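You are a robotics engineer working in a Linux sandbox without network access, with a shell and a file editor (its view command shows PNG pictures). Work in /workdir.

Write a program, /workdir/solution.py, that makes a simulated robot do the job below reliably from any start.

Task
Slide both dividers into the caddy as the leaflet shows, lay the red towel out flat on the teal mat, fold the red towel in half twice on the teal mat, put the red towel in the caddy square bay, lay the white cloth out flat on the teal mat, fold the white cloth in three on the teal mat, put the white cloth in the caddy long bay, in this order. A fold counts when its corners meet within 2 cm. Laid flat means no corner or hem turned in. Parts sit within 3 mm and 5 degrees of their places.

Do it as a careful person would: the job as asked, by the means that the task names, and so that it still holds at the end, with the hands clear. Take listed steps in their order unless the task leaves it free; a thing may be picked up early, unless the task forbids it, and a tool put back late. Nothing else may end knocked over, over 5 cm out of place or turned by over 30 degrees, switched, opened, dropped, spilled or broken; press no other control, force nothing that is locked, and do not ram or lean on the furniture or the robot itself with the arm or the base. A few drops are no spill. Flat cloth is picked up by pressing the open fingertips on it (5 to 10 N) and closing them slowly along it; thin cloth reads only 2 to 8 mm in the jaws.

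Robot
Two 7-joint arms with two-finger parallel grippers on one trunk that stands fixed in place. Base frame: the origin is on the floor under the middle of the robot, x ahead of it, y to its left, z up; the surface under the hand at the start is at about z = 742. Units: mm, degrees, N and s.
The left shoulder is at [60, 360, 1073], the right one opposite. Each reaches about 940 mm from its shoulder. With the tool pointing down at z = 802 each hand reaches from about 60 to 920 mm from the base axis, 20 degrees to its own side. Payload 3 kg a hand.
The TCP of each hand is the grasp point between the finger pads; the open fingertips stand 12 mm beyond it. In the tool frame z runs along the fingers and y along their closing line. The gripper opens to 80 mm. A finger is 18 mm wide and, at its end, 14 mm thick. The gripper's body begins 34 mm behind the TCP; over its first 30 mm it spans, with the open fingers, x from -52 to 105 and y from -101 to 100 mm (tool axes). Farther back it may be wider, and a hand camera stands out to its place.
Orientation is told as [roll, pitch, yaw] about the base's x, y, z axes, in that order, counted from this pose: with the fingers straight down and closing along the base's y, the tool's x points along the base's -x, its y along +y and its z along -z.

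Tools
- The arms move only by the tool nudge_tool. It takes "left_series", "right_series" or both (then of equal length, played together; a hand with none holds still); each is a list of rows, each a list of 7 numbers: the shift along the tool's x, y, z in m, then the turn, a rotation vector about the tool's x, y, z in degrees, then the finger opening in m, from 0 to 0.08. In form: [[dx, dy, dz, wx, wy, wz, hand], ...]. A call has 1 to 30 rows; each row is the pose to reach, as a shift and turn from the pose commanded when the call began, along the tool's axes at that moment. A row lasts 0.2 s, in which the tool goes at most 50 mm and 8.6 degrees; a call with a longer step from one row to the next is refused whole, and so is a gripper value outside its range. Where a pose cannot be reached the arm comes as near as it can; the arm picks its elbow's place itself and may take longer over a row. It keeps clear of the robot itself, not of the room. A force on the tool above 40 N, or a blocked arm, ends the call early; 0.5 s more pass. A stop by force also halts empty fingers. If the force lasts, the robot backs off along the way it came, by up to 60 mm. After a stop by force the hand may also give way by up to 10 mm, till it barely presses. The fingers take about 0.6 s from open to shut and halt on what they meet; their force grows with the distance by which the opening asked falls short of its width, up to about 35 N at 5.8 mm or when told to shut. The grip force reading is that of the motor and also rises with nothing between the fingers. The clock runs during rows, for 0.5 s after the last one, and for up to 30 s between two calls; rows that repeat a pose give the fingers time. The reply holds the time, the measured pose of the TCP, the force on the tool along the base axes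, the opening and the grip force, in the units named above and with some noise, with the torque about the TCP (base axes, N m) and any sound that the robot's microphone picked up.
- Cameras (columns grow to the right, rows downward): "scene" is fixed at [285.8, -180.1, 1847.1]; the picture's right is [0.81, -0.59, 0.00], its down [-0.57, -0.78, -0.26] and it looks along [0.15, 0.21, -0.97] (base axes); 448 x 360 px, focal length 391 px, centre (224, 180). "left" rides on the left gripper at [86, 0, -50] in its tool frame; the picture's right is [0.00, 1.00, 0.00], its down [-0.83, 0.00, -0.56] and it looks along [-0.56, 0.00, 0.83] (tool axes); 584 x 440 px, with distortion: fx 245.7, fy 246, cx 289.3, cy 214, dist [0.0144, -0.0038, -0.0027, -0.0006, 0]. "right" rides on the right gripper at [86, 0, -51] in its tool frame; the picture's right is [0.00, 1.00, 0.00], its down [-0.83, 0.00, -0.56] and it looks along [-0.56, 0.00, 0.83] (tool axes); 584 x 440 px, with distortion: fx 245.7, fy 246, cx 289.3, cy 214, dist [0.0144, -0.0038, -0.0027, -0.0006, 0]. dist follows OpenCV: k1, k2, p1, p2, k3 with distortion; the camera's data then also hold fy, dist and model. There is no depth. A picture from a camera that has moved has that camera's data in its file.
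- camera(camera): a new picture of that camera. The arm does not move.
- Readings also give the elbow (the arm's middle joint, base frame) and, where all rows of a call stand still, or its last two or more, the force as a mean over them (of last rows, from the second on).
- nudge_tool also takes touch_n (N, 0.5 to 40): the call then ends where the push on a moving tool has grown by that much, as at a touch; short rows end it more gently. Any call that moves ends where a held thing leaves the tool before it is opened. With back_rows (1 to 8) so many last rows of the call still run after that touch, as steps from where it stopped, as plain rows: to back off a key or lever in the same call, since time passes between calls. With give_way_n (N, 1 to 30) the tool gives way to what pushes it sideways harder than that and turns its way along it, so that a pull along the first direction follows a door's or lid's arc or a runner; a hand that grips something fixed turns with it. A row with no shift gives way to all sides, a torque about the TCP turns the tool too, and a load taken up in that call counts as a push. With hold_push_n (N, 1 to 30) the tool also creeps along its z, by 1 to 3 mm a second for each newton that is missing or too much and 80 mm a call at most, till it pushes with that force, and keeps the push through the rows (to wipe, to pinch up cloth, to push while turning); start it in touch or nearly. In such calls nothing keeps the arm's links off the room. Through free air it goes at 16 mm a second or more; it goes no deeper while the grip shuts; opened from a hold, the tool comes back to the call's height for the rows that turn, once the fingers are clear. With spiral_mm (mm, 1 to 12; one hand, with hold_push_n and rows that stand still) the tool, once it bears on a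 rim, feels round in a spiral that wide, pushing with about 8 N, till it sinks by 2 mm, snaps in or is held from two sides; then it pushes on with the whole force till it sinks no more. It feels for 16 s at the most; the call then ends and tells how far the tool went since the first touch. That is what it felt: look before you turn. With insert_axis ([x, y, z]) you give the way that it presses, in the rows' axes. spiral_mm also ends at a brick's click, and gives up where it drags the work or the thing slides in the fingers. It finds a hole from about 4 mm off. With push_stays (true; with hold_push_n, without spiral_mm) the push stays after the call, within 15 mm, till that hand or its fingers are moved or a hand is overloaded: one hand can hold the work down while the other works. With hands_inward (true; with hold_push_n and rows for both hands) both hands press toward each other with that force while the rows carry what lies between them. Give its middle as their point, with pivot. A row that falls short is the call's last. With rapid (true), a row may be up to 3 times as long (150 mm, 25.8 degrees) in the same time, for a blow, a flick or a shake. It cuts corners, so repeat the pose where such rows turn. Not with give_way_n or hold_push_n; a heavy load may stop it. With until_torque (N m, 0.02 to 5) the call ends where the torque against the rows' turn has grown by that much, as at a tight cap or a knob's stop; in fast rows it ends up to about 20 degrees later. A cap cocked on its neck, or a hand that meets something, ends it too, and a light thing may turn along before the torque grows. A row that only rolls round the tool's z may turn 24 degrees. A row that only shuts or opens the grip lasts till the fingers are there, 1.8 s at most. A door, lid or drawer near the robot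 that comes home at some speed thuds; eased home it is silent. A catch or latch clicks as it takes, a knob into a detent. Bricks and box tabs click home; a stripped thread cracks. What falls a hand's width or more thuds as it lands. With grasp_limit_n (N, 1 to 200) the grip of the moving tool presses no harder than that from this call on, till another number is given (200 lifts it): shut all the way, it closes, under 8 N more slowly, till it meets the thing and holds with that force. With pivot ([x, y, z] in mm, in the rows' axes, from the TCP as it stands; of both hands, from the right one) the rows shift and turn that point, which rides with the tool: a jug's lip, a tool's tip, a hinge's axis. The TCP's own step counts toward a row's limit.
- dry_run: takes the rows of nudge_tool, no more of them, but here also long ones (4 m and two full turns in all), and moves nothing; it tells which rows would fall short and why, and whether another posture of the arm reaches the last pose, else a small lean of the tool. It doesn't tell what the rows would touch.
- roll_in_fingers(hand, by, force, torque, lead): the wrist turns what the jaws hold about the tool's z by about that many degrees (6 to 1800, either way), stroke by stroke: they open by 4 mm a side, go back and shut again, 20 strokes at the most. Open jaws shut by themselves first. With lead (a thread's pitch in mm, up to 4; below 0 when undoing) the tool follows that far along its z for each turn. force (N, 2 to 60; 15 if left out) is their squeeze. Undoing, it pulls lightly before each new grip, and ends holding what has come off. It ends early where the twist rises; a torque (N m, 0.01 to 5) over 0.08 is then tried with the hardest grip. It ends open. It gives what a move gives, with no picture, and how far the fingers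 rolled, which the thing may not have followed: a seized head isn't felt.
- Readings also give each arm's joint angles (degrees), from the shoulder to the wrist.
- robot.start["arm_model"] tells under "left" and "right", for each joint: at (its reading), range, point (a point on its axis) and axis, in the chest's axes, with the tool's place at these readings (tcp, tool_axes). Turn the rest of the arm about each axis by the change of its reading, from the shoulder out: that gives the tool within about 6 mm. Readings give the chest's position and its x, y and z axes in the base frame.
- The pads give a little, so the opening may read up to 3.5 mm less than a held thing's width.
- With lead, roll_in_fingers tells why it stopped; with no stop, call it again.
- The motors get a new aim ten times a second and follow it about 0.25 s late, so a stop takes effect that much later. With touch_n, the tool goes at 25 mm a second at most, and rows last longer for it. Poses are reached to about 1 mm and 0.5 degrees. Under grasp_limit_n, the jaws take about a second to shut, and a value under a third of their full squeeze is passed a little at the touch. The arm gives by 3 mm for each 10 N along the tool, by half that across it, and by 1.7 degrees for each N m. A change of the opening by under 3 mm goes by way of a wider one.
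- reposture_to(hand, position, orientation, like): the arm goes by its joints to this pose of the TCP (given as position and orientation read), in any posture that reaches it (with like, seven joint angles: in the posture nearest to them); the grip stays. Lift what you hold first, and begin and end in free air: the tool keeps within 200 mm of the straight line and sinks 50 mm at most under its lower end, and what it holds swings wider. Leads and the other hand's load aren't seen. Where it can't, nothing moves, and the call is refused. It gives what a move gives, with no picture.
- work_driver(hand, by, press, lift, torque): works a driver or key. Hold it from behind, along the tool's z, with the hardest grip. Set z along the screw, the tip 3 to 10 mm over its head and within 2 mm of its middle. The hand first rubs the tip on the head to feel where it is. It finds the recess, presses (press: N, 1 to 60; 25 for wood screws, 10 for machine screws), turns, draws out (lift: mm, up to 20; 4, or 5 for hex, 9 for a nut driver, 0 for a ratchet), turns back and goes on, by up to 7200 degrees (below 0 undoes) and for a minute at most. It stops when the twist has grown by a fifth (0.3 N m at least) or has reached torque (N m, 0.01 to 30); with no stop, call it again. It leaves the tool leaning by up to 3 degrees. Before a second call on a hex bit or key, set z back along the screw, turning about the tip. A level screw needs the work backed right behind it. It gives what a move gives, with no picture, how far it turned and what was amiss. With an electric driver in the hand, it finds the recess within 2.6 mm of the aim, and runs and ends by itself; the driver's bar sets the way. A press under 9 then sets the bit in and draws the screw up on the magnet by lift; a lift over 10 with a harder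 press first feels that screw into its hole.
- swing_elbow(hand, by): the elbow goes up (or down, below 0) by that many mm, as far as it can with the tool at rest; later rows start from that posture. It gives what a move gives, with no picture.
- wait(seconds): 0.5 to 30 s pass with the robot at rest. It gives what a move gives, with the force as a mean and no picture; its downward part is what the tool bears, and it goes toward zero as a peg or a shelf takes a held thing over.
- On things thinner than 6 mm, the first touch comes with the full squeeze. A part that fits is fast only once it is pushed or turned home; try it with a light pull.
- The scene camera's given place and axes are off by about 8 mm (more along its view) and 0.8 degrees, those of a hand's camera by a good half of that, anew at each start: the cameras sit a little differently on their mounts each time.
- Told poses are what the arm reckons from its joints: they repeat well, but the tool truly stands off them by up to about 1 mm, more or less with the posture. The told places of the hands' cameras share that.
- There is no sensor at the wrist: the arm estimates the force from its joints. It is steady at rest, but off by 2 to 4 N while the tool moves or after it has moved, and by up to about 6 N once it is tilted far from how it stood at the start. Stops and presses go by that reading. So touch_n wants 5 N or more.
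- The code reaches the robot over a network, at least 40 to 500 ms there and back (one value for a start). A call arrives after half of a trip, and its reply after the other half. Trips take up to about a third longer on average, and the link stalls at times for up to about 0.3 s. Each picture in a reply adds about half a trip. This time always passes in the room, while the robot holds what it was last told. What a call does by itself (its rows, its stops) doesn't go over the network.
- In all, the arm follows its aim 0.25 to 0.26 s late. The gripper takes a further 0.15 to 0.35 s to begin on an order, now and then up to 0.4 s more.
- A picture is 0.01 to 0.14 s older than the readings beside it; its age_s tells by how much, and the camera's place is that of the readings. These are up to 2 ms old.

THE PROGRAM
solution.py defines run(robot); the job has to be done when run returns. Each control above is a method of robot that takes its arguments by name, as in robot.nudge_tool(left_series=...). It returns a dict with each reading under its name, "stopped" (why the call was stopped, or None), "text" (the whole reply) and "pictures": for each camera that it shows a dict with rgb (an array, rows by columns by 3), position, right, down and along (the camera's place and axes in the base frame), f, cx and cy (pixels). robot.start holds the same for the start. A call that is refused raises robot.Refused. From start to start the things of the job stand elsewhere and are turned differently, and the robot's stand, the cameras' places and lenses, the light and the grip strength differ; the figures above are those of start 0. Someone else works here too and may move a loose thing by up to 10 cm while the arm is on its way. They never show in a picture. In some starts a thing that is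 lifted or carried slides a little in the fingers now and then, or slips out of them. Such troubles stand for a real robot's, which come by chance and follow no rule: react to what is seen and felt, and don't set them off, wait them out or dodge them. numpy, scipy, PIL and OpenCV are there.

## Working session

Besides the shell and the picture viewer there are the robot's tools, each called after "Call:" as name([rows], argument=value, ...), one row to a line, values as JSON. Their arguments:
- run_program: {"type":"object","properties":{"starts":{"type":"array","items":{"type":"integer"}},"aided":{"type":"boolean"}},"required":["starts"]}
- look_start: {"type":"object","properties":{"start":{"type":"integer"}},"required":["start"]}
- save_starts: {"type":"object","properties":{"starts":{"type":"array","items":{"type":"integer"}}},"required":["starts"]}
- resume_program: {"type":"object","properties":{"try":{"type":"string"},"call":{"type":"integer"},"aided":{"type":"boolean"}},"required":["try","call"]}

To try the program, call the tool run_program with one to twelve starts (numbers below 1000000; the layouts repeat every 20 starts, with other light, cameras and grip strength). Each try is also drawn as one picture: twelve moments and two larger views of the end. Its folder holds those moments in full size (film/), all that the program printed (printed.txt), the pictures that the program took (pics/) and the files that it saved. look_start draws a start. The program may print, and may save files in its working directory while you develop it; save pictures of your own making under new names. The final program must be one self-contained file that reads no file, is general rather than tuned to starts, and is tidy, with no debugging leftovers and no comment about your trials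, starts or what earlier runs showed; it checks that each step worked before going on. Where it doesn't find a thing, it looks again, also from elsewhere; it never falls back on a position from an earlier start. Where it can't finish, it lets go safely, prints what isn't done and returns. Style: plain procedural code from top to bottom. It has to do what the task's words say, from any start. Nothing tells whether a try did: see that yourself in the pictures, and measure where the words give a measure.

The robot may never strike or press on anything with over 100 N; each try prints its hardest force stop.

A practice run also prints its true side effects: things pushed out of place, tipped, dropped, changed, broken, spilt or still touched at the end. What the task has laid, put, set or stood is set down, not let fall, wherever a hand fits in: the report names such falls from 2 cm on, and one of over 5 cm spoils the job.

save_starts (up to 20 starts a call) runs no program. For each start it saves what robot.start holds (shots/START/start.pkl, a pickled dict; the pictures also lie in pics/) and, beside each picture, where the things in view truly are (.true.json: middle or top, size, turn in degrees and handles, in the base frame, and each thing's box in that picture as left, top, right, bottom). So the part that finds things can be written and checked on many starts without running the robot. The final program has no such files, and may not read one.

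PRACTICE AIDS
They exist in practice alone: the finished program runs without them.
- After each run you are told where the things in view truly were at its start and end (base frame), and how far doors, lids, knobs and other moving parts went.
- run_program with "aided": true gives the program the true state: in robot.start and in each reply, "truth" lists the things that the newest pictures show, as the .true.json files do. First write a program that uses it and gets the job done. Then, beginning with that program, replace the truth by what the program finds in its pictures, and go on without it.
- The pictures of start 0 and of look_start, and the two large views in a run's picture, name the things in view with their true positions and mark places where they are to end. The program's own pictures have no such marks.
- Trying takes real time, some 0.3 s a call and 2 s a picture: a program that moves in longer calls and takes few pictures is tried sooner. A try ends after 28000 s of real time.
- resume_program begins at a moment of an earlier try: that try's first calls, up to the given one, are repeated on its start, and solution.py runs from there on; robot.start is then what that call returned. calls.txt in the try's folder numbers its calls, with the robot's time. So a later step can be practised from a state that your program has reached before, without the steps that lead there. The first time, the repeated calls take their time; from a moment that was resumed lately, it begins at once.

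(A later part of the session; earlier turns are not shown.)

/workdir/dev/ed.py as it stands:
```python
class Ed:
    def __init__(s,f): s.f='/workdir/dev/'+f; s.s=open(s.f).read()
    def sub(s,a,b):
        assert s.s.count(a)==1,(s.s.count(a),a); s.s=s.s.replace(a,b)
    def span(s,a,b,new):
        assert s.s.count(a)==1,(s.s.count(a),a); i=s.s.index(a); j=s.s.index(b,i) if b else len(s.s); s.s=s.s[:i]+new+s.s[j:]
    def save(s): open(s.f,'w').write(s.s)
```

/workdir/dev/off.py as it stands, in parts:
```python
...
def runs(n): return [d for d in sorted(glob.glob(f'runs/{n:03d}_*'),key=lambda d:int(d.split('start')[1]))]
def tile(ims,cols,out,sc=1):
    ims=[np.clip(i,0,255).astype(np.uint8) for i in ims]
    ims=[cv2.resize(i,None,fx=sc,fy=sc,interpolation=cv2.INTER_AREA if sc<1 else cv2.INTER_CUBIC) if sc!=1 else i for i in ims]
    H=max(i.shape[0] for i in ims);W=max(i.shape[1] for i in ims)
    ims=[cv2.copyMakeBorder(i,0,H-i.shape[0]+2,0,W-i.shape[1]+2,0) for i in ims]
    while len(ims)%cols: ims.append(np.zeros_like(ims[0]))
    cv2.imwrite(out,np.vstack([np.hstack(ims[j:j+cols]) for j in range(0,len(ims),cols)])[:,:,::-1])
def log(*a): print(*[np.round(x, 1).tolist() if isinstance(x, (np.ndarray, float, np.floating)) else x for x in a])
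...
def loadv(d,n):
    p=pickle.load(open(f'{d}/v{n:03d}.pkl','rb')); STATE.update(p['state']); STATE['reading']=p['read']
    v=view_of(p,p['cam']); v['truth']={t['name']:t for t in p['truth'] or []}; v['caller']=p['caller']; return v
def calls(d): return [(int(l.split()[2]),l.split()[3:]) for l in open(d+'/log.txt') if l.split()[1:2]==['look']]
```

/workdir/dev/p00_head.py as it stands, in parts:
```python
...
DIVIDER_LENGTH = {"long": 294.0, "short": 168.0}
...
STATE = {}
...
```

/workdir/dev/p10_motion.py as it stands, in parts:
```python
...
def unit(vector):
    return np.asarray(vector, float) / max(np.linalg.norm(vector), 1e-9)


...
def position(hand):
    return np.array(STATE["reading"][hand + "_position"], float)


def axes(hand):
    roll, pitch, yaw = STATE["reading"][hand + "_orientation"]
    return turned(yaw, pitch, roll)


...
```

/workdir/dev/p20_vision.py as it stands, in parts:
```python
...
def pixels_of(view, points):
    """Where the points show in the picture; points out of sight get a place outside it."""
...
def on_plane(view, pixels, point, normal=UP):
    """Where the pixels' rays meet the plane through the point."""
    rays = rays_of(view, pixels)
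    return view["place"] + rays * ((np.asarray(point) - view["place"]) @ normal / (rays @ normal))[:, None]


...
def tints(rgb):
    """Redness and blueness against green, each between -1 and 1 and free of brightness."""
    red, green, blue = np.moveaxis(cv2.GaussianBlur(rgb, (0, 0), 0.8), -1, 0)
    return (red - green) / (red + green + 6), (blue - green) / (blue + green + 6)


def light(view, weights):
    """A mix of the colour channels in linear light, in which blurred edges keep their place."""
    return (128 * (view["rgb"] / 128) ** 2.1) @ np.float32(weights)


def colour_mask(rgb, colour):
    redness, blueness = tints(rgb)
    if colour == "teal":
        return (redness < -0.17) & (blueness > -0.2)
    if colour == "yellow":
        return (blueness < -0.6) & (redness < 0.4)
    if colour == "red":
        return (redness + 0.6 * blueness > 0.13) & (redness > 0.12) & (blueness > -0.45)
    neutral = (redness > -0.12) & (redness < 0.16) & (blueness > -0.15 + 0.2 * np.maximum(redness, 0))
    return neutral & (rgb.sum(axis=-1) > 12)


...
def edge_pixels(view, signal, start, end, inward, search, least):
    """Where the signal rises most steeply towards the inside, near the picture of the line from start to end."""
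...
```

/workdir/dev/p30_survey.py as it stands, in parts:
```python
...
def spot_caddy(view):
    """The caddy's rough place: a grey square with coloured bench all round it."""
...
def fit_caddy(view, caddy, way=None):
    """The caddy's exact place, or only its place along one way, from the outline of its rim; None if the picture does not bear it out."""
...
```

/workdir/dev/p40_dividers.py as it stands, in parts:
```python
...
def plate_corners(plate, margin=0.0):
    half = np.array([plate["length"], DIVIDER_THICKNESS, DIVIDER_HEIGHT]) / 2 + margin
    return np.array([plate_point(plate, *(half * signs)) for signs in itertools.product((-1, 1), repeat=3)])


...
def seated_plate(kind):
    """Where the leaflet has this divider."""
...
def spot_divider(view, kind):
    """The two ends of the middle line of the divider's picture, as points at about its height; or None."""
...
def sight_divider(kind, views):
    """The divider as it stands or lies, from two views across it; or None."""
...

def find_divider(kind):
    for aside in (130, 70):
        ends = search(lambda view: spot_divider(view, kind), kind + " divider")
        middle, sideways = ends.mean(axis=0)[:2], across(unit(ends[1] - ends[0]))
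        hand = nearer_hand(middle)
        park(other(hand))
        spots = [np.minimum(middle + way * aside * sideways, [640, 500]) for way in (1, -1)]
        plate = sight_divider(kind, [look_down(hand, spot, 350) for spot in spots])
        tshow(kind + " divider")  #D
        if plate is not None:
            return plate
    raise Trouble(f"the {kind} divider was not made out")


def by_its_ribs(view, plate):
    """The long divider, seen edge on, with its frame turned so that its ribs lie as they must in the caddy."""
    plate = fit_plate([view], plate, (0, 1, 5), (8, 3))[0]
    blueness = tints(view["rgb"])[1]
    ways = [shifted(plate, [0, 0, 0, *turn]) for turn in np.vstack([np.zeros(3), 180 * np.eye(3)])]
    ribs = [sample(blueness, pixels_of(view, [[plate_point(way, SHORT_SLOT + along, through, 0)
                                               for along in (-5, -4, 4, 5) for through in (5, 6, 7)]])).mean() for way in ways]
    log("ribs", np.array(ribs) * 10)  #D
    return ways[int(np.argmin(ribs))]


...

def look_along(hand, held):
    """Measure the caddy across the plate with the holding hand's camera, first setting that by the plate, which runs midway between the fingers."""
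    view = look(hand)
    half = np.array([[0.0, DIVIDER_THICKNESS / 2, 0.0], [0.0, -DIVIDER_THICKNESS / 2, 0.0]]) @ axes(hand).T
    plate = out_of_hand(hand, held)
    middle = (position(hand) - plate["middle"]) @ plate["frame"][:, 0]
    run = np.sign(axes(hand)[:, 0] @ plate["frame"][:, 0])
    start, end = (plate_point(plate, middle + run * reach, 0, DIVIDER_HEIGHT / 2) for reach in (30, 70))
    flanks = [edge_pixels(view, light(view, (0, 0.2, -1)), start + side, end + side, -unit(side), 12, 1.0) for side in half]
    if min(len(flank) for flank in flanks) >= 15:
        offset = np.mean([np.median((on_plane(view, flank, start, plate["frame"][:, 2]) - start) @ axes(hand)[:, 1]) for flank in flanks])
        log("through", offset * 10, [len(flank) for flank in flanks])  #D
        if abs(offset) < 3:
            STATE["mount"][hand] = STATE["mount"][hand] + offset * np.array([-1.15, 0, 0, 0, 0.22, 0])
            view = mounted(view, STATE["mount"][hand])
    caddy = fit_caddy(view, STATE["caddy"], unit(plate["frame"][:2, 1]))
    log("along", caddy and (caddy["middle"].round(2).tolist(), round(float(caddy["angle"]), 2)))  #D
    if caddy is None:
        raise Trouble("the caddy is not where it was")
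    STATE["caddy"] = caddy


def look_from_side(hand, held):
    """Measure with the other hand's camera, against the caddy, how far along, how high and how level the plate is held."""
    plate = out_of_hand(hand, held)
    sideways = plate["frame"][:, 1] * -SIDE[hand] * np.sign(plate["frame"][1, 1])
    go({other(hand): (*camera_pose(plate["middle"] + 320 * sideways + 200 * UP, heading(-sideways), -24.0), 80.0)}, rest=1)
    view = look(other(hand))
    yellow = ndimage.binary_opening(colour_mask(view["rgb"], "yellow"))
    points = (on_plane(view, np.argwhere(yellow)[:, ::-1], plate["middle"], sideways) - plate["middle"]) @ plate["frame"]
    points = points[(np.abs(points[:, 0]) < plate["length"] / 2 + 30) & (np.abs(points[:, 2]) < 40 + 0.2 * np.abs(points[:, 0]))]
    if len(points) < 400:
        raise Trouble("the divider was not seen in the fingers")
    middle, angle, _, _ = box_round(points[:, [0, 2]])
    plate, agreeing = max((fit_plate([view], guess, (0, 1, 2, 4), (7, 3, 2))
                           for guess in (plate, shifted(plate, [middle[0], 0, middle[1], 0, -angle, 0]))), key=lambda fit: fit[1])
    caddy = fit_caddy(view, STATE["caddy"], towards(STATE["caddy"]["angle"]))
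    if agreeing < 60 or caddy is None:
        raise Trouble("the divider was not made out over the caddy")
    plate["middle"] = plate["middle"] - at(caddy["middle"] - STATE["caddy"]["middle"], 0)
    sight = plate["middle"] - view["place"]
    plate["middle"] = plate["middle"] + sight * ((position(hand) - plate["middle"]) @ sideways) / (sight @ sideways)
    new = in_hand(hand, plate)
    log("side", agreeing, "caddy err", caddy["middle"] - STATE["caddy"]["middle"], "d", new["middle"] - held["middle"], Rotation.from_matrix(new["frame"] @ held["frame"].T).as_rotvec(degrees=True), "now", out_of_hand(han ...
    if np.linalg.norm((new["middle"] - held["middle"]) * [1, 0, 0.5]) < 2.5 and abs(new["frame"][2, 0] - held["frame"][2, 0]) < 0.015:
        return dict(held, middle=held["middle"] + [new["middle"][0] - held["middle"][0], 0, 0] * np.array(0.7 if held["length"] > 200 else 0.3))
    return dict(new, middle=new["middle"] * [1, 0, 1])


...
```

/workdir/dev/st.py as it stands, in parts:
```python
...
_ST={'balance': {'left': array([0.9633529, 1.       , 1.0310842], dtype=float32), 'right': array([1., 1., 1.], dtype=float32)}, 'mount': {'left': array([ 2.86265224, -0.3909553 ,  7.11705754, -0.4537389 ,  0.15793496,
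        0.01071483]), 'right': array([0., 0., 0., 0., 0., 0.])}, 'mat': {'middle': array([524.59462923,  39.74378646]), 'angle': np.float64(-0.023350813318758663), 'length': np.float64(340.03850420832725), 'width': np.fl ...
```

```bash
cd /workdir; cat > /tmp/d4.py <<'E'
import sys,time; sys.path.insert(0,'/workdir/dev')
exec(open('/workdir/dev/off.py').read())
ims=[]
for s in (8,9,11):
    d=f'runs/042_start{s}'; ns=[n for n,c in calls(d) if 'end_rises' in c]
    for n in ns[:2]:
        v=loadv(d,n); im=np.clip(v['rgb'],0,255).astype(np.uint8).copy()
        for k in DIVIDER_LENGTH:
            for p in pixels_of(v,plate_corners(seated_plate(k))[1::2]): cv2.circle(im,(int(p[0]),int(p[1])),1,(255,0,0),-1)
        ims.append(im[60:340,100:480])
tile(ims,3,'v/a.png')
E
python3 /tmp/d4.py
```

```text
(no output)
```

View /workdir/v/a.png

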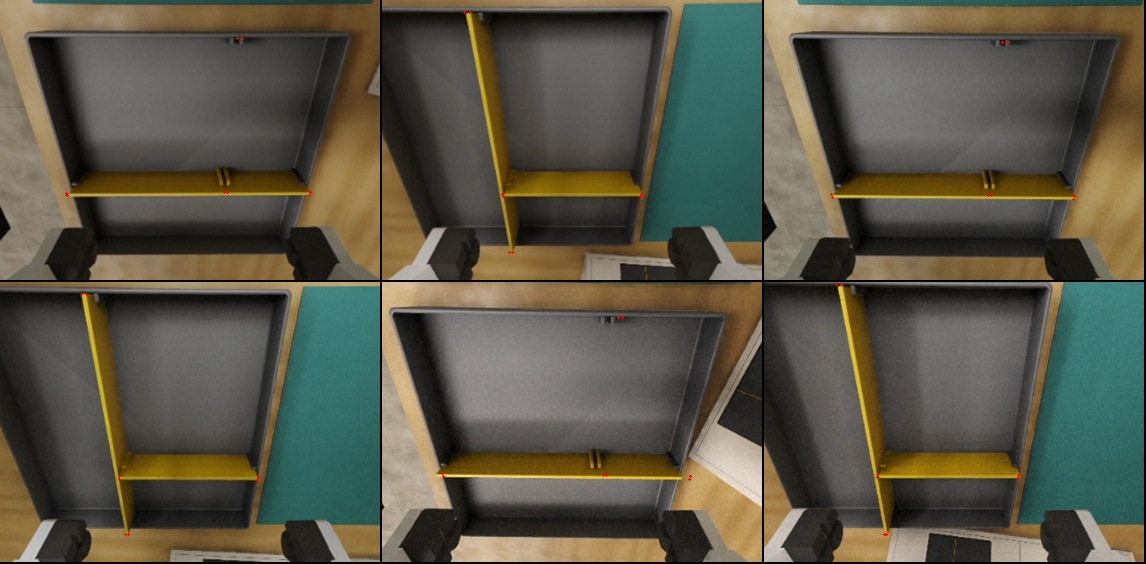

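```bash
cd /workdir; for s in 10 13 16 23 15; do echo "== $s"; grep -E "sighted|through|along \(|side [0-9]|settled|want|entered|long divider \[|DONE" runs/042_start$s/log.txt | sed '/DONE/q' | sed -E 's/^\[([0-9]+)\|([0-9]+)\]//; s/ -90.0 0//; s/np.float64//; s/ long divider/T/; s/  */ /g; s/stopped in row ([0-9]+).*/STOP\1/; s/ w[0-9.]+ g[0-9.]+//; s/now.*//; s/caddy err/ce/; s/^ sighted/\nsighted/; s/^ through/\nthr/' | head -42 | tr '\n' '|' | sed 's/||/\n/g' ; echo; done
```

```text
== 10
|sighted [509.7, 471.2, 770.7] -0.0 up [-1.0, 3.1, 99.9] 212| T [510.0, 476.0, 769.0]
thr 1.7 [28, 28]| along ([509.74, -294.95], 0.2)| side 133 ce [0.7, 0.0] d [0.4, -0.0, -2.1] [0.0, -0.3, 0.0] | T [508.0, -314.0, 842.0]| settled l: [447.4, -319.0, 822.0] [0.0, 0.3, 0.2] F[-1.2, 1.2, -0.3] | want [447.1, -319.2, 822.0]| T [511.0, -315.0, 806.0]| entered l: [447.4, -319.6, 816.5] [-0.1, -0.1, 0.2] F[-1.8, -0.3, -1.3] STOP5| T [511.0, -316.0, 802.0] -90.0 1
thr -1.9 [28, 28]| along ([509.74, -295.11], 0.22)| side 139 ce [0.9, 0.0] d [0.1, 0.0, -1.7] [-0.0, -0.8, -0.0] | T [511.0, -315.0, 845.0] -90.0 1| settled l: [448.0, -319.9, 822.3] [-0.1, 0.3, 0.2] F[0.0, 0.9, -1.9] | want [447.1, -319.3, 822.0]| T [512.0, -316.0, 808.0]| entered l: [445.6, -320.0, 804.4] [0.1, -0.8, 0.2] F[-3.9, 0.1, 2.9] | T [511.0, -316.0, 794.0] -90.0 4
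thr 0.6 [27, 28]| along ([509.74, -295.2], 0.29)| side 138 ce [1.0, 0.0] d [-0.1, -0.0, -3.1] [-0.0, -3.3, -0.0] | T [513.0, -314.0, 847.0] -90.0 2| settled l: [449.2, -318.6, 821.8] [0.1, 3.2, 0.3] F[-1.5, 2.1, -1.7] | want [448.7, -318.7, 822.5]| T [513.0, -315.0, 807.0]| entered l: [447.3, -320.0, 806.0] [-0.2, 2.7, 0.3] F[-6.7, 2.1, 2.6] | T [512.0, -316.0, 795.0] -89.0 4
thr -1.0 [32, 32]| along ([509.74, -295.45], 0.32)| side 137 ce [1.7, 0.0] d [-0.0, 0.1, -3.7] [0.0, -3.3, -0.1] | T [514.0, -314.0, 847.0] -90.0 2| settled l: [447.2, -320.5, 822.1] [0.0, 6.7, 0.3] F[-0.8, -0.3, -1.4] | want [447.2, -320.5, 822.5]| T [511.0, -316.0, 807.0]| entered l: [446.7, -320.3, 804.2] [0.0, 6.7, 0.3] F[0.3, 0.3, -1.1] |
== 13
|sighted [509.2, 471.0, 771.1] -0.2 up [-1.0, 2.6, 100.0] 218| T [510.0, 476.0, 769.0]| T [507.0, 477.0, 769.0]
sighted [506.5, 471.5, 770.2] -0.2 up [-1.0, 2.9, 100.0] 202| T [507.0, 477.0, 769.0]| along ([509.53, -295.03], 0.08)| side 133 ce [0.6, 0.0] d [1.2, -0.0, 20.9] [0.0, -0.1, 0.0] | T [510.0, -314.0, 825.0]| settled l: [448.0, -319.2, 843.1] [0.2, 0.1, 0.0] F[0.2, -0.2, -0.6] | want [447.5, -319.1, 843.1]| T [511.0, -315.0, 808.0]| entered l: [445.3, -319.6, 825.7] [0.0, -0.4, 0.0] F[-4.8, -0.2, 2.2] | T [510.0, -316.0, 795.0] -90.0 3
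thr -9.1 [40, 40]| along ([509.54, -295.56], -0.07)| side 149 ce [0.4, -0.0] d [-1.0, 0.1, -4.2] [-0.0, -3.1, -0.1] | T [515.0, -315.0, 848.0] -90.0 3| settled l: [448.4, -319.5, 842.4] [0.0, 3.2, 0.0] F[0.7, -0.2, 0.4] | want [448.2, -319.4, 842.2]| T [511.0, -316.0, 807.0]| entered l: [446.5, -319.7, 823.8] [-0.1, 2.9, -0.3] F[-4.6, -0.5, 2.8] | T [511.0, -316.0, 794.0] -90.0 4
thr -1.7 [40, 40]| along ([509.54, -295.36], -0.06)| side 151 ce [0.7, -0.0] d [-1.0, 0.1, -4.1] [-0.0, -3.9, -0.0] | T [514.0, -316.0, 850.0] -90.0 4| settled l: [449.7, -319.0, 842.7] [0.1, 7.0, -0.3] F[-0.5, 0.0, -0.1] | want [450.1, -318.4, 842.3]| T [512.0, -315.0, 808.0]| entered l: [448.6, -319.3, 825.1] [0.1, 6.6, -0.3] F[-4.5, 0.3, 2.4] | T [512.0, -316.0, 795.0] -90.0 4
thr -0.0 [40, 40]| along ([509.54, -295.53], -0.04)| side 151 ce [1.8, -0.0] d [0.5, 0.2, -3.9] [0.0, -3.3, -0.1] | T [515.0, -314.0, 848.0] -90.0 3| settled l: [450.5, -320.3, 841.9] [0.0, 10.3, -0.5] F[-1.5, -0.3, -0.3] | want [450.0, -320.1, 841.9]|
== 16
|sighted [508.2, 470.5, 770.9] 0.6 up [-0.3, 3.1, 100.0] 209| T [510.0, 476.0, 769.0]
thr 1.6 [28, 28]| along ([509.93, -294.57], 0.68)| side 148 ce [0.2, 0.0] d [-1.7, -0.0, -0.5] [0.0, -0.2, -0.0] | T [515.0, -313.0, 845.0]| settled l: [445.7, -319.5, 822.1] [0.2, 0.0, 0.6] F[-1.3, -1.2, -1.0] | want [445.6, -319.3, 822.2]| T [512.0, -315.0, 807.0] -89.0 0| entered l: [443.9, -319.7, 804.9] [0.1, -1.0, 0.6] F[-3.9, 0.0, 4.4] | T [511.0, -315.0, 794.0] -89.0 4
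thr 0.3 [28, 28]| along ([509.94, -295.08], 0.82)| side 148 ce [0.2, 0.0] d [-0.8, -0.0, -3.3] [0.0, -2.9, -0.0] | T [514.0, -313.0, 846.0] -89.0 2| settled l: [446.2, -320.2, 822.0] [0.0, 2.7, 0.7] F[-1.2, -1.7, 0.0] | want [445.4, -320.0, 822.2]| T [512.0, -316.0, 807.0] -89.0 0| entered l: [444.8, -320.0, 804.6] [0.1, 3.2, 0.6] F[0.2, -1.7, 2.6] | T [511.0, -316.0, 789.0]| T [510.0, -316.0, 769.0]| T [510.0, -316.0, 769.0]| DONE long|
== 23
|sighted [510.7, 471.4, 772.8] -0.3 up [-0.8, 3.0, 100.0] 194| T [510.0, 476.0, 769.0]
thr 0.3 [25, 25]| along ([509.27, -295.33], -0.08)| side 144 ce [-0.4, 0.0] d [1.6, 0.0, 2.0] [0.0, -0.1, -0.0] | T [507.0, -316.0, 844.0]| settled l: [440.6, -319.0, 822.5] [0.0, 0.0, -0.4] F[0.1, -1.3, 0.1] | want [440.8, -319.2, 821.8]| T [510.0, -316.0, 805.0]| entered l: [440.7, -319.1, 803.2] [0.0, 0.0, -0.3] F[1.3, -0.9, -0.7] | T [510.0, -316.0, 786.0]| T [510.0, -316.0, 769.0]| T [510.0, -316.0, 769.0]
thr 0.9 [25, 25]| along ([509.27, -295.2], -0.06)| side 142 ce [-0.3, 0.0] d [0.5, 0.0, 1.7] [0.0, -0.2, 0.0] | T [510.0, -315.0, 842.0]| settled l: [441.2, -319.5, 822.4] [0.0, 0.1, -0.4] F[0.2, -0.7, -0.4] | want [441.2, -319.1, 821.8]| T [510.0, -316.0, 805.0]| entered l: [441.3, -319.1, 803.3] [-0.1, 0.2, 0.0] F[0.4, -1.9, 0.6] | T [510.0, -315.0, 786.0]| T [510.0, -316.0, 769.0]| T [510.0, -316.0, 769.0]
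thr -1.9 [25, 24]| along ([509.27, -295.34], -0.1)| side 143 ce [-0.5, 0.0] d [0.3, 0.0, 1.5] [-0.0, -0.2, 0.0] | T [510.0, -315.0, 842.0] -90.0 1| settled l: [441.6, -318.3, 822.1] [-0.1, 0.1, -0.4] F[-0.1, -0.9, -1.6] | want [442.4, -318.4, 821.8]| T [511.0, -315.0, 805.0]| entered l: [442.0, -318.4, 804.1] [-0.5, -0.2, -0.3] F[-2.4, -2.9, 1.2] | T [511.0, -315.0, 787.0] -90.0 1| T [511.0, -315.0, 769.0]| T [511.0, -315.0, 769.0]
thr 0.9 [24, 24]| along ([509.27, -295.09], -0.11)|
== 15
|sighted [510.6, 471.2, 772.3] -0.6 up [-1.1, 3.9, 99.9] 214| T [510.0, 476.0, 769.0]
thr 6.4 [26, 26]| along ([510.64, -295.91], -0.19)| side 128 ce [0.3, -0.0] d [-1.0, 0.0, 1.3] [-0.0, -0.1, 0.0] | T [513.0, -315.0, 842.0] -90.0 1| settled l: [438.6, -319.4, 821.6] [-0.1, 0.2, -0.4] F[-0.7, 1.9, 0.5] | want [439.3, -319.7, 821.6]| T [510.0, -316.0, 805.0]| entered l: [439.6, -319.6, 803.3] [0.0, 0.0, 0.0] F[0.9, -0.2, -1.4] | T [511.0, -315.0, 787.0]
thr -2.6 [26, 26]| along ([510.64, -296.06], -0.28)| side 137 ce [0.8, -0.0] d [0.3, 0.1, 1.8] [-0.0, -0.2, -0.1] | T [510.0, -315.0, 844.0]| settled l: [439.4, -319.8, 821.3] [0.2, -0.5, -0.5] F[-1.8, -0.8, -1.3] | want [439.5, -319.7, 821.6]| T [511.0, -316.0, 806.0] -90.0 1| entered l: [439.6, -319.6, 804.6] [-0.2, -0.1, 0.0] F[1.5, 0.6, 0.4] | T [511.0, -315.0, 788.0]
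thr -1.5 [26, 26]| along ([510.64, -296.31], -0.28)| side 133 ce [0.5, -0.0] d [-0.5, -0.0, 1.3] [0.0, -0.3, 0.0] | T [511.0, -316.0, 842.0]| settled l: [440.0, -319.1, 821.7] [-0.5, -0.1, -0.4] F[-0.5, -0.3, -1.8] | want [440.2, -319.2, 821.6]| T [511.0, -315.0, 805.0]| entered l: [439.6, -319.3, 803.4] [0.2, -0.3, -0.2] F[-1.9, 1.6, -1.5] | T [511.0, -315.0, 787.0]
thr 2.8 [26, 25]| along ([510.64, -295.95], -0.29)| side 135 ce [0.6, -0.0] d [0.1, 0.1, 1.0] [-0.4, -0.5, 0.0] | T [511.0, -315.0, 842.0]| settled l: [438.4, -320.2, 821.2] [0.3, 0.0, -0.1] F[-0.1, -0.1, -1.3] | want [438.2, -320.4, 821.6]| T [510.0, -316.0, 805.0]| entered l: [438.3, -320.2, 804.6] [0.1, -0.4, -0.1] F[0.9, -1.0, -1.6] |
```

```bash
cd /workdir; cat > /tmp/d5.py <<'E'
import sys,time; sys.path.insert(0,'/workdir/dev')
exec(open('/workdir/dev/off.py').read())
for d in runs(42):
    ns=[n for n,c in calls(d) if 'look_along' in c]
    out=[]
    for n in ns[:1]+ns[-1:]:
        v=loadv(d,n); hand='left'
        ax=axes(hand); top=position(hand)-11*ax[:,2]
        half=np.array([[0,2.,0],[0,-2.,0]])@ax.T
        start,end=top+26*ax[:,0],top+88*ax[:,0]
        fl=[edge_pixels(v,light(v,(0,0.2,-1)),start+s,end+s,-unit(s),12,1.0) for s in half]
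        if min(map(len,fl))<15: out.append('few'); continue
        P=[(on_plane(v,f,top,ax[:,2])-top)@ax for f in fl]
        fits=[np.polyfit(p[:,0],p[:,1],1) for p in P]
        c=fit_caddy(v,STATE['caddy'],unit(ax[:2,1]))
        out.append((n,[round(math.degrees(f[0]),2) for f in fits],[round(np.polyval(f,55),2) for f in fits],c and round(c['angle'],2)))
    print(d[9:],out)
for s in (8,13,23,2,10):
    d=f'runs/042_start{s}'; ns=[n for n,c in calls(d) if 'find_divider' in c or '<listcomp>' in c][-2:]
    vs=[loadv(d,n) for n in ns]; kind='long' if s==13 else 'short'
    print(s,ns,vs[0]['truth'][kind+' divider']['centre'],[v['place'] for v in vs],[spot_divider(v,kind) for v in vs]); sight_divider(kind,vs)
tile([v['rgb'] for v in vs],2,'v/a.png')
E
python3 /tmp/d5.py 2>&1 | sed 's/np.float64//g; s/array//g' | tr -s ' '; for s in 8 2 23; do grep -A7 "TROUBLE the caddy was not found" runs/042_start$s/log.txt | cut -c1-170 | tail -7; done
```

```text
start0 [(16, [0.57, -0.5], [(1.64), (-1.96)], (0.38)), (113, [-0.23, -0.01], [(2.0), (-2.53)], (1.21))]
start1 [(16, [-0.41, -0.95], [(2.79), (-0.84)], (0.14)), 'few']
start2 [(16, [-0.3, -0.09], [(1.39), (-3.68)], (-0.08)), 'few']
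start4 [(16, [-0.23, -0.41], [(2.22), (-1.19)], (0.4)), (68, [-0.42, 0.1], [(1.87), (-2.06)], (0.46))]
start8 [(16, [-0.56, -0.47], [(2.04), (-1.55)], (0.28)), 'few']
start9 [(16, [0.06, -0.31], [(1.4), (-1.96)], (0.18)), (26, [-0.05, 0.09], [(2.21), (-1.66)], (0.17))]
start10 [(16, [-0.44, -0.49], [(2.2), (-1.77)], (0.18)), 'few']
start11 [(16, [-2.08, -0.34], [(3.57), (-0.46)], (0.25)), 'few']
start13 ['few', 'few']
start15 [(16, [0.14, 0.04], [(2.35), (-1.18)], (-0.27)), (38, [0.06, 0.45], [(1.22), (-2.78)], (-0.26))]
start16 [(16, [-0.91, -0.61], [(1.97), (-1.66)], (0.66)), (54, [-0.93, -0.59], [(1.76), (-2.01)], (0.75))]
start23 [(16, [-0.16, -0.02], [(1.8), (-1.74)], (-0.08)), 'few']
8 [76, 77] [521.0, 10.0, 744.0] [([ 532.28, 94.36, 1093.65]), ([ 534.18, -45.14, 1094.25])] [None, None]
13 [72, 73] [580.0, 15.0, 747.0] [([ 589.73, 90.99, 1087.02]), ([ 578.45, -35.72, 1088.83])] [None, None]
23 [111, 112] [526.0, 66.0, 744.0] [([ 522.43, 119.04, 1086.68]), ([ 524.02, -21.64, 1086.68])] [None, ([[474.83, 59.78, 766.4 ],
 [602.71, 60.31, 766.4 ]])]
sighted [539.0, 54.0, 764.4] 1.4 up [-7.9, -4.7, 99.6] 15
2 [104, 105] [525.0, 12.0, 744.0] [([ 526.4 , 90.46, 1093.73]), ([ 526.2 , -49.13, 1093.53])] [None, None]
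10 [117, 118] [523.0, 67.0, 744.0] [([ 526.99, 121.19, 1092.07]), ([ 525.28, -17.44, 1093.46])] [None, ([[455.13, 61.11, 766.9 ],
 [599.14, 61.7 , 766.9 ]])]
sighted [517.6, 51.7, 757.1] -2.0 up [-21.0, 23.4, 94.9] 151
[358|1090]  l: [463.8, 480.4, 1085.6] [-0.1, 20.0, 0.1] F[1.3, 0.1, -0.2] w79.9 g0.1 r: [411.1, -469.4, 1012.1] [0.0, -0.2, 29.8] F[-1.2, 0.1, 0.0] w3.5 g35.7 
[358|1094]  short divider [409.0, -471.0, 997.0] 120.0 0
[358|1094]  caddy [511.0, -295.0, 760.0] -90.0 0
[361|1102] swung left [-6, -28, -11, 155, -6, 51, -42] 
[375|1151] STOP stopped in row 12 (right hand): the held thing left the tool; the commanded pose is now the measured one
[386|1175] swung right [-7, -28, -9, 155, -5, 52, -43] 
[388|1181] swung left [2, 7, 4, 99, 1, 92, 6] 
[490|1621]  l: [463.3, 479.6, 1086.0] [-0.2, 20.1, 0.0] F[-2.6, 0.3, -1.0] w79.9 g0.2 r: [408.9, -469.3, 1012.2] [-0.1, 0.0, 29.8] F[-0.2, -0.5, -2.2] w3.6 g24.3 
[490|1623]  short divider [409.0, -470.0, 1001.0] -60.0 0
[490|1623]  caddy [512.0, -295.0, 760.0] -90.0 0
[492|1630] swung left [-6, -28, -10, 155, -6, 52, -42] 
[507|1685] STOP stopped in row 20 (right hand): the force on the tool changed by as much as was asked; the commanded pose now lies on th
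[514|1702] swung right [-8, -28, -9, 155, -5, 51, -43] 
[516|1709] swung left [2, 7, 4, 99, 1, 92, 7] 
[525|1469]  l: [463.3, 479.0, 1086.4] [0.1, 20.1, 0.2] F[-0.3, -2.3, 0.9] w79.7 g0.0 r: [408.7, -469.9, 1009.8] [0.3, -0.1, 30.0] F[-0.2, -0.1, -0.6] w3.5 g23.6 
[525|1471]  short divider [407.0, -471.0, 995.0] -60.0 1
[525|1471]  caddy [510.0, -295.0, 760.0] -90.0 0
[528|1477] swung left [-6, -28, -11, 155, -6, 52, -42] 
[542|1530] STOP stopped in row 18 (right hand): the force on the tool changed by as much as was asked; the commanded pose now lies on th
[549|1547] swung right [-7, -28, -10, 156, -6, 51, -42] 
[552|1553] swung left [2, 7, 4, 99, 1, 92, 6] 
```

View /workdir/v/a.png

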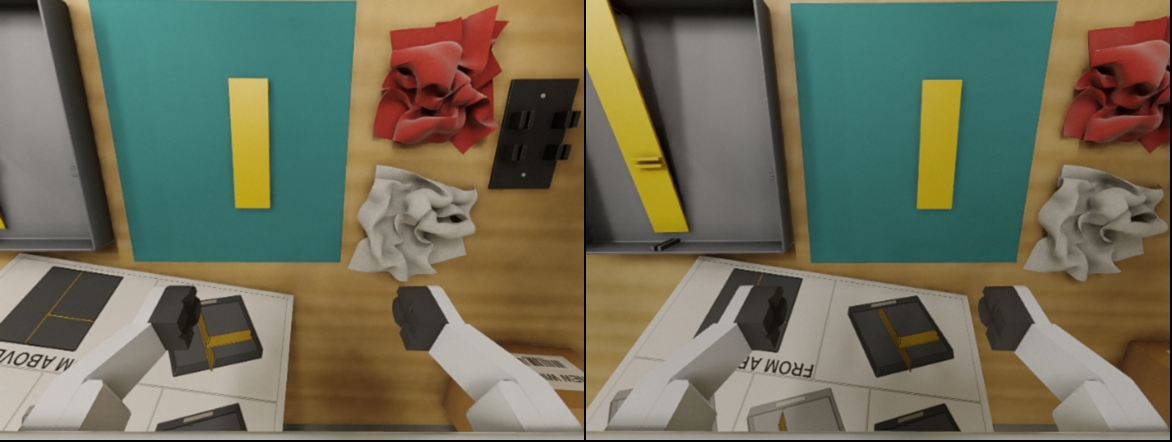

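```bash
cd /workdir; cat > /tmp/d6.py <<'E'
import sys,time; sys.path.insert(0,'/workdir/dev')
exec(open('/workdir/dev/off.py').read())
for s,n in ((8,76),(13,72),(23,111),(2,104),(10,117)):
    v=loadv(f'runs/042_start{s}',n); kind='long' if s==13 else 'short'
    c=np.array(v['truth'][kind+' divider']['centre']); p=pixels_of(v,c).astype(int)
    r,b=tints(v['rgb']); print(s,v['rgb'][p[1],p[0]],r[p[1],p[0]],b[p[1],p[0]], 'table',[ (round(float(r[q[1],q[0]]),2),round(float(b[q[1],q[0]]),2)) for q in pixels_of(v,[[340,0,740],[500,-133,740],[420,215,740],[705,0,740]]).astype(int) if 0<=q[1]<440 and 0<=q[0]<584])
E
python3 /tmp/d6.py
```

```text
8 [179.35 154.    45.04] 0.07470603 -0.53495216 table [(0.13, -0.27), (0.11, -0.23), (0.11, -0.26)]
13 [226.17 200.    52.64] 0.058624938 -0.57103825 table [(0.12, -0.25), (0.09, -0.23), (0.07, -0.72)]
23 [192.64 170.    53.09] 0.06224844 -0.508564 table [(0.11, -0.26), (0.08, -0.19), (0.08, -0.23)]
2 [201.36 179.    52.35] 0.0586999 -0.53508323 table [(0.12, -0.25), (0.09, -0.2), (0.1, -0.25)]
10 [197.15 171.    53.56] 0.06708415 -0.5108387 table [(0.12, -0.26), (0.08, -0.19), (0.1, -0.25)]
```

```bash
cd /workdir; cat > /tmp/e.py <<'E'
import sys; sys.path.insert(0,'/workdir/dev')
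from ed import Ed
e=Ed('p20_vision.py')
e.sub('''        return (blueness < -0.6) & (redness < 0.4)''','''        return (blueness < np.maximum(-0.6, -0.36 - 1.2 * redness)) & (redness > -0.05) & (redness < 0.4)''')
e.save()
E
python3 /tmp/e.py; cat > /tmp/d5.py <<'E'
import sys,time; sys.path.insert(0,'/workdir/dev')
exec(open('/workdir/dev/off.py').read())
for d in runs(42):
    n=[n for n,c in calls(d) if 'look_along' in c][0]
    v=loadv(d,n); a0=STATE['caddy']['angle']; m=STATE['mat']['angle']; c=fit_caddy(v,STATE['caddy'],np.array([0,1.]))
    v=loadv(d,n+1); s=fit_caddy(v,STATE['caddy'],np.array([1,0.]))
    print(d[9:],'right top %.2f left mat %.2f along %.2f side %.2f'%(a0,m,c['angle'],s['angle']), 'x',STATE['caddy']['middle'])
for s in (8,13,23,2,10):
    d=f'runs/042_start{s}'; ns=[n for n,c in calls(d) if 'find_divider' in c or '<listcomp>' in c][-2:]
    vs=[loadv(d,n) for n in ns]; kind='long' if s==13 else 'short'
    print(s,ns,vs[0]['truth'][kind+' divider']['centre'],[spot_divider(v,kind) is not None for v in vs]); sight_divider(kind,vs)
for d in runs(42):
    ns=[n for n,c in calls(d) if 'find_divider' in c or '<listcomp>' in c][:2]; sight_divider('long',[loadv(d,n) for n in ns])
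E
python3 /tmp/d5.py 2>&1 | sed 's/np.float64//g; s/array//g' | tr -s ' '; grep -B3 -A12 "NOT THERE" runs/042_start13/log.txt | cut -c1-150 | grep -E "STOP|divider \[|swung" | head; grep -E "^\[(5[01][0-9])\|" runs/042_start2/log.txt | cut -c1-150 | head -3; sed -n '/^ *2[0-9][0-9] /p' runs/042_start2/calls.txt | head -0; awk '$0 ~ /nudge/' runs/042_start2/calls.txt | tail -32 | head -8 | cut -c1-220
```

```text
start0 right top 0.62 left mat 0.33 along 0.38 side 0.30 x [ 510.85 -294.93]
start1 right top -0.27 left mat 0.23 along 0.14 side -0.19 x [ 518.48 -294.07]
start2 right top 0.07 left mat -0.11 along -0.08 side 0.04 x [ 510.5 -295.54]
start4 right top 0.27 left mat 0.34 along 0.40 side 0.35 x [ 509.82 -294.39]
start8 right top -0.13 left mat 0.28 along 0.28 side -0.60 x [ 510.37 -294.69]
start9 right top -0.09 left mat 0.16 along 0.18 side -0.13 x [ 510.19 -295.83]
start10 right top 0.03 left mat 0.18 along 0.18 side -0.04 x [ 509.74 -294.95]
start11 right top -0.11 left mat 0.23 along 0.25 side 0.07 x [ 518.51 -294.63]
start13 right top 0.27 left mat 0.05 along 0.08 side 0.25 x [ 509.53 -295.03]
start15 right top -0.00 left mat -0.40 along -0.27 side 0.09 x [ 510.64 -295.91]
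start16 right top 0.12 left mat 0.64 along 0.66 side -0.05 x [ 509.93 -294.57]
start23 right top 0.17 left mat -0.13 along -0.08 side 0.24 x [ 509.27 -295.33]
8 [76, 77] [521.0, 10.0, 744.0] [False, True]
sighted [519.4, 8.7, 740.9] 0.2 up [0.0, -95.0, -31.1] 131
13 [72, 73] [580.0, 15.0, 747.0] [False, True]
sighted [567.2, 5.4, 778.9] 0.8 up [-21.8, -8.4, 97.2] 16
23 [111, 112] [526.0, 66.0, 744.0] [False, True]
sighted [485.1, 81.2, 918.7] 3.3 up [-27.0, 14.3, 95.2] 0
2 [104, 105] [525.0, 12.0, 744.0] [False, True]
sighted [525.2, 14.8, 748.8] -0.5 up [-1.6, -87.6, 48.3] 170
10 [117, 118] [523.0, 67.0, 744.0] [False, True]
sighted [513.6, 69.6, 790.7] 3.8 up [-25.4, -45.4, 85.4] 101
sighted [507.9, 470.8, 772.3] 0.1 up [-1.0, 3.5, 99.9] 215
sighted [509.0, 472.2, 771.4] 0.3 up [-0.1, 2.6, 100.0] 213
sighted [509.3, 472.3, 769.6] -0.5 up [-1.3, 2.3, 100.0] 263
sighted [509.4, 472.0, 770.8] -0.0 up [-1.9, 2.6, 99.9] 245
sighted [507.7, 471.7, 769.2] -0.2 up [-1.8, 3.3, 99.9] 246
sighted [508.4, 471.4, 770.9] -0.3 up [-2.0, 3.2, 99.9] 241
sighted [509.1, 471.5, 769.9] -0.2 up [-1.7, 2.9, 99.9] 247
sighted [510.0, 472.6, 767.9] 0.3 up [-0.0, -0.3, 100.0] 213
sighted [509.3, 471.2, 770.6] -0.1 up [-0.8, 2.4, 100.0] 228
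sighted [510.3, 471.3, 771.9] -0.7 up [-1.3, 3.8, 99.9] 215
sighted [507.4, 470.9, 769.8] 0.3 up [-1.2, 3.3, 99.9] 235
sighted [510.5, 472.6, 769.5] -0.2 up [-0.6, 0.7, 100.0] 231
[201|613]  long divider [513.0, -312.0, 841.0] -90.0 0
[507|1685] STOP stopped in row 20 (right hand): the force on the tool changed by as much as was asked; the commanded pose now lies on th
[514|1702] swung right [-8, -28, -9, 155, -5, 51, -43] 
[516|1709] swung left [2, 7, 4, 99, 1, 92, 7] 
277 447.6 s nudge_tool
279 450.1 s nudge_tool
281 454.8 s nudge_tool
282 457.1 s nudge_tool
283 458.6 s nudge_tool
284 460.5 s nudge_tool
285 464.2 s nudge_tool
287 468.0 s nudge_tool
```

```bash
cd /workdir; cat > /tmp/d7.py <<'E'
import sys,time,re; sys.path.insert(0,'/workdir/dev')
exec(open('/workdir/dev/off.py').read())
ims=[]
for s in (1,11):
    d=f'runs/042_start{s}'; n=[n for n,c in calls(d) if 'find_caddy' in c][0]; v=loadv(d,n); c=spot_caddy(v); print(c,fit_caddy(v,c),fit_caddy(v,dict(c,middle=c['middle']-[6,0]))); ims.append(v['rgb'])
for s in (2,4):
    d=f'runs/042_start{s}'; L=open(d+'/log.txt').read().split('\n'); i=[k for k,l in enumerate(L) if 'along None' in l][0]
    n=int([l for l in L[:i] if ' look ' in l][-1].split()[2]); v=loadv(d,n); print(n,v['tcp'],v['place']); ims.append(v['rgb'])
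for s,n in ((8,76),(13,72)):
    v=loadv(f'runs/042_start{s}',n); im=v['rgb'].copy(); im[colour_mask(v['rgb'],'yellow')]=(255,0,255); ims.append(im)
tile(ims,2,'v/a.png',0.8)
E
python3 /tmp/d7.py
```

```text
{'middle': array([ 511.49, -293.  ]), 'angle': 0.0} {'middle': array([ 518.47, -295.1 ]), 'angle': np.float64(-0.272006969946108)} {'middle': array([ 518.47, -295.11]), 'angle': np.float64(-0.27295187581848396)}
{'middle': array([ 510.58, -290.16]), 'angle': 0.0} {'middle': array([ 518.51, -295.25]), 'angle': np.float64(-0.11121663265492672)} {'middle': array([ 509.26, -295.22]), 'angle': np.float64(-0.04458943973778981)}
60 [ 555.3 -228.5  855.1] [ 554.47 -318.5   913.79]
36 [ 555.8 -230.6  861.2] [ 552.87 -313.03  908.73]
```

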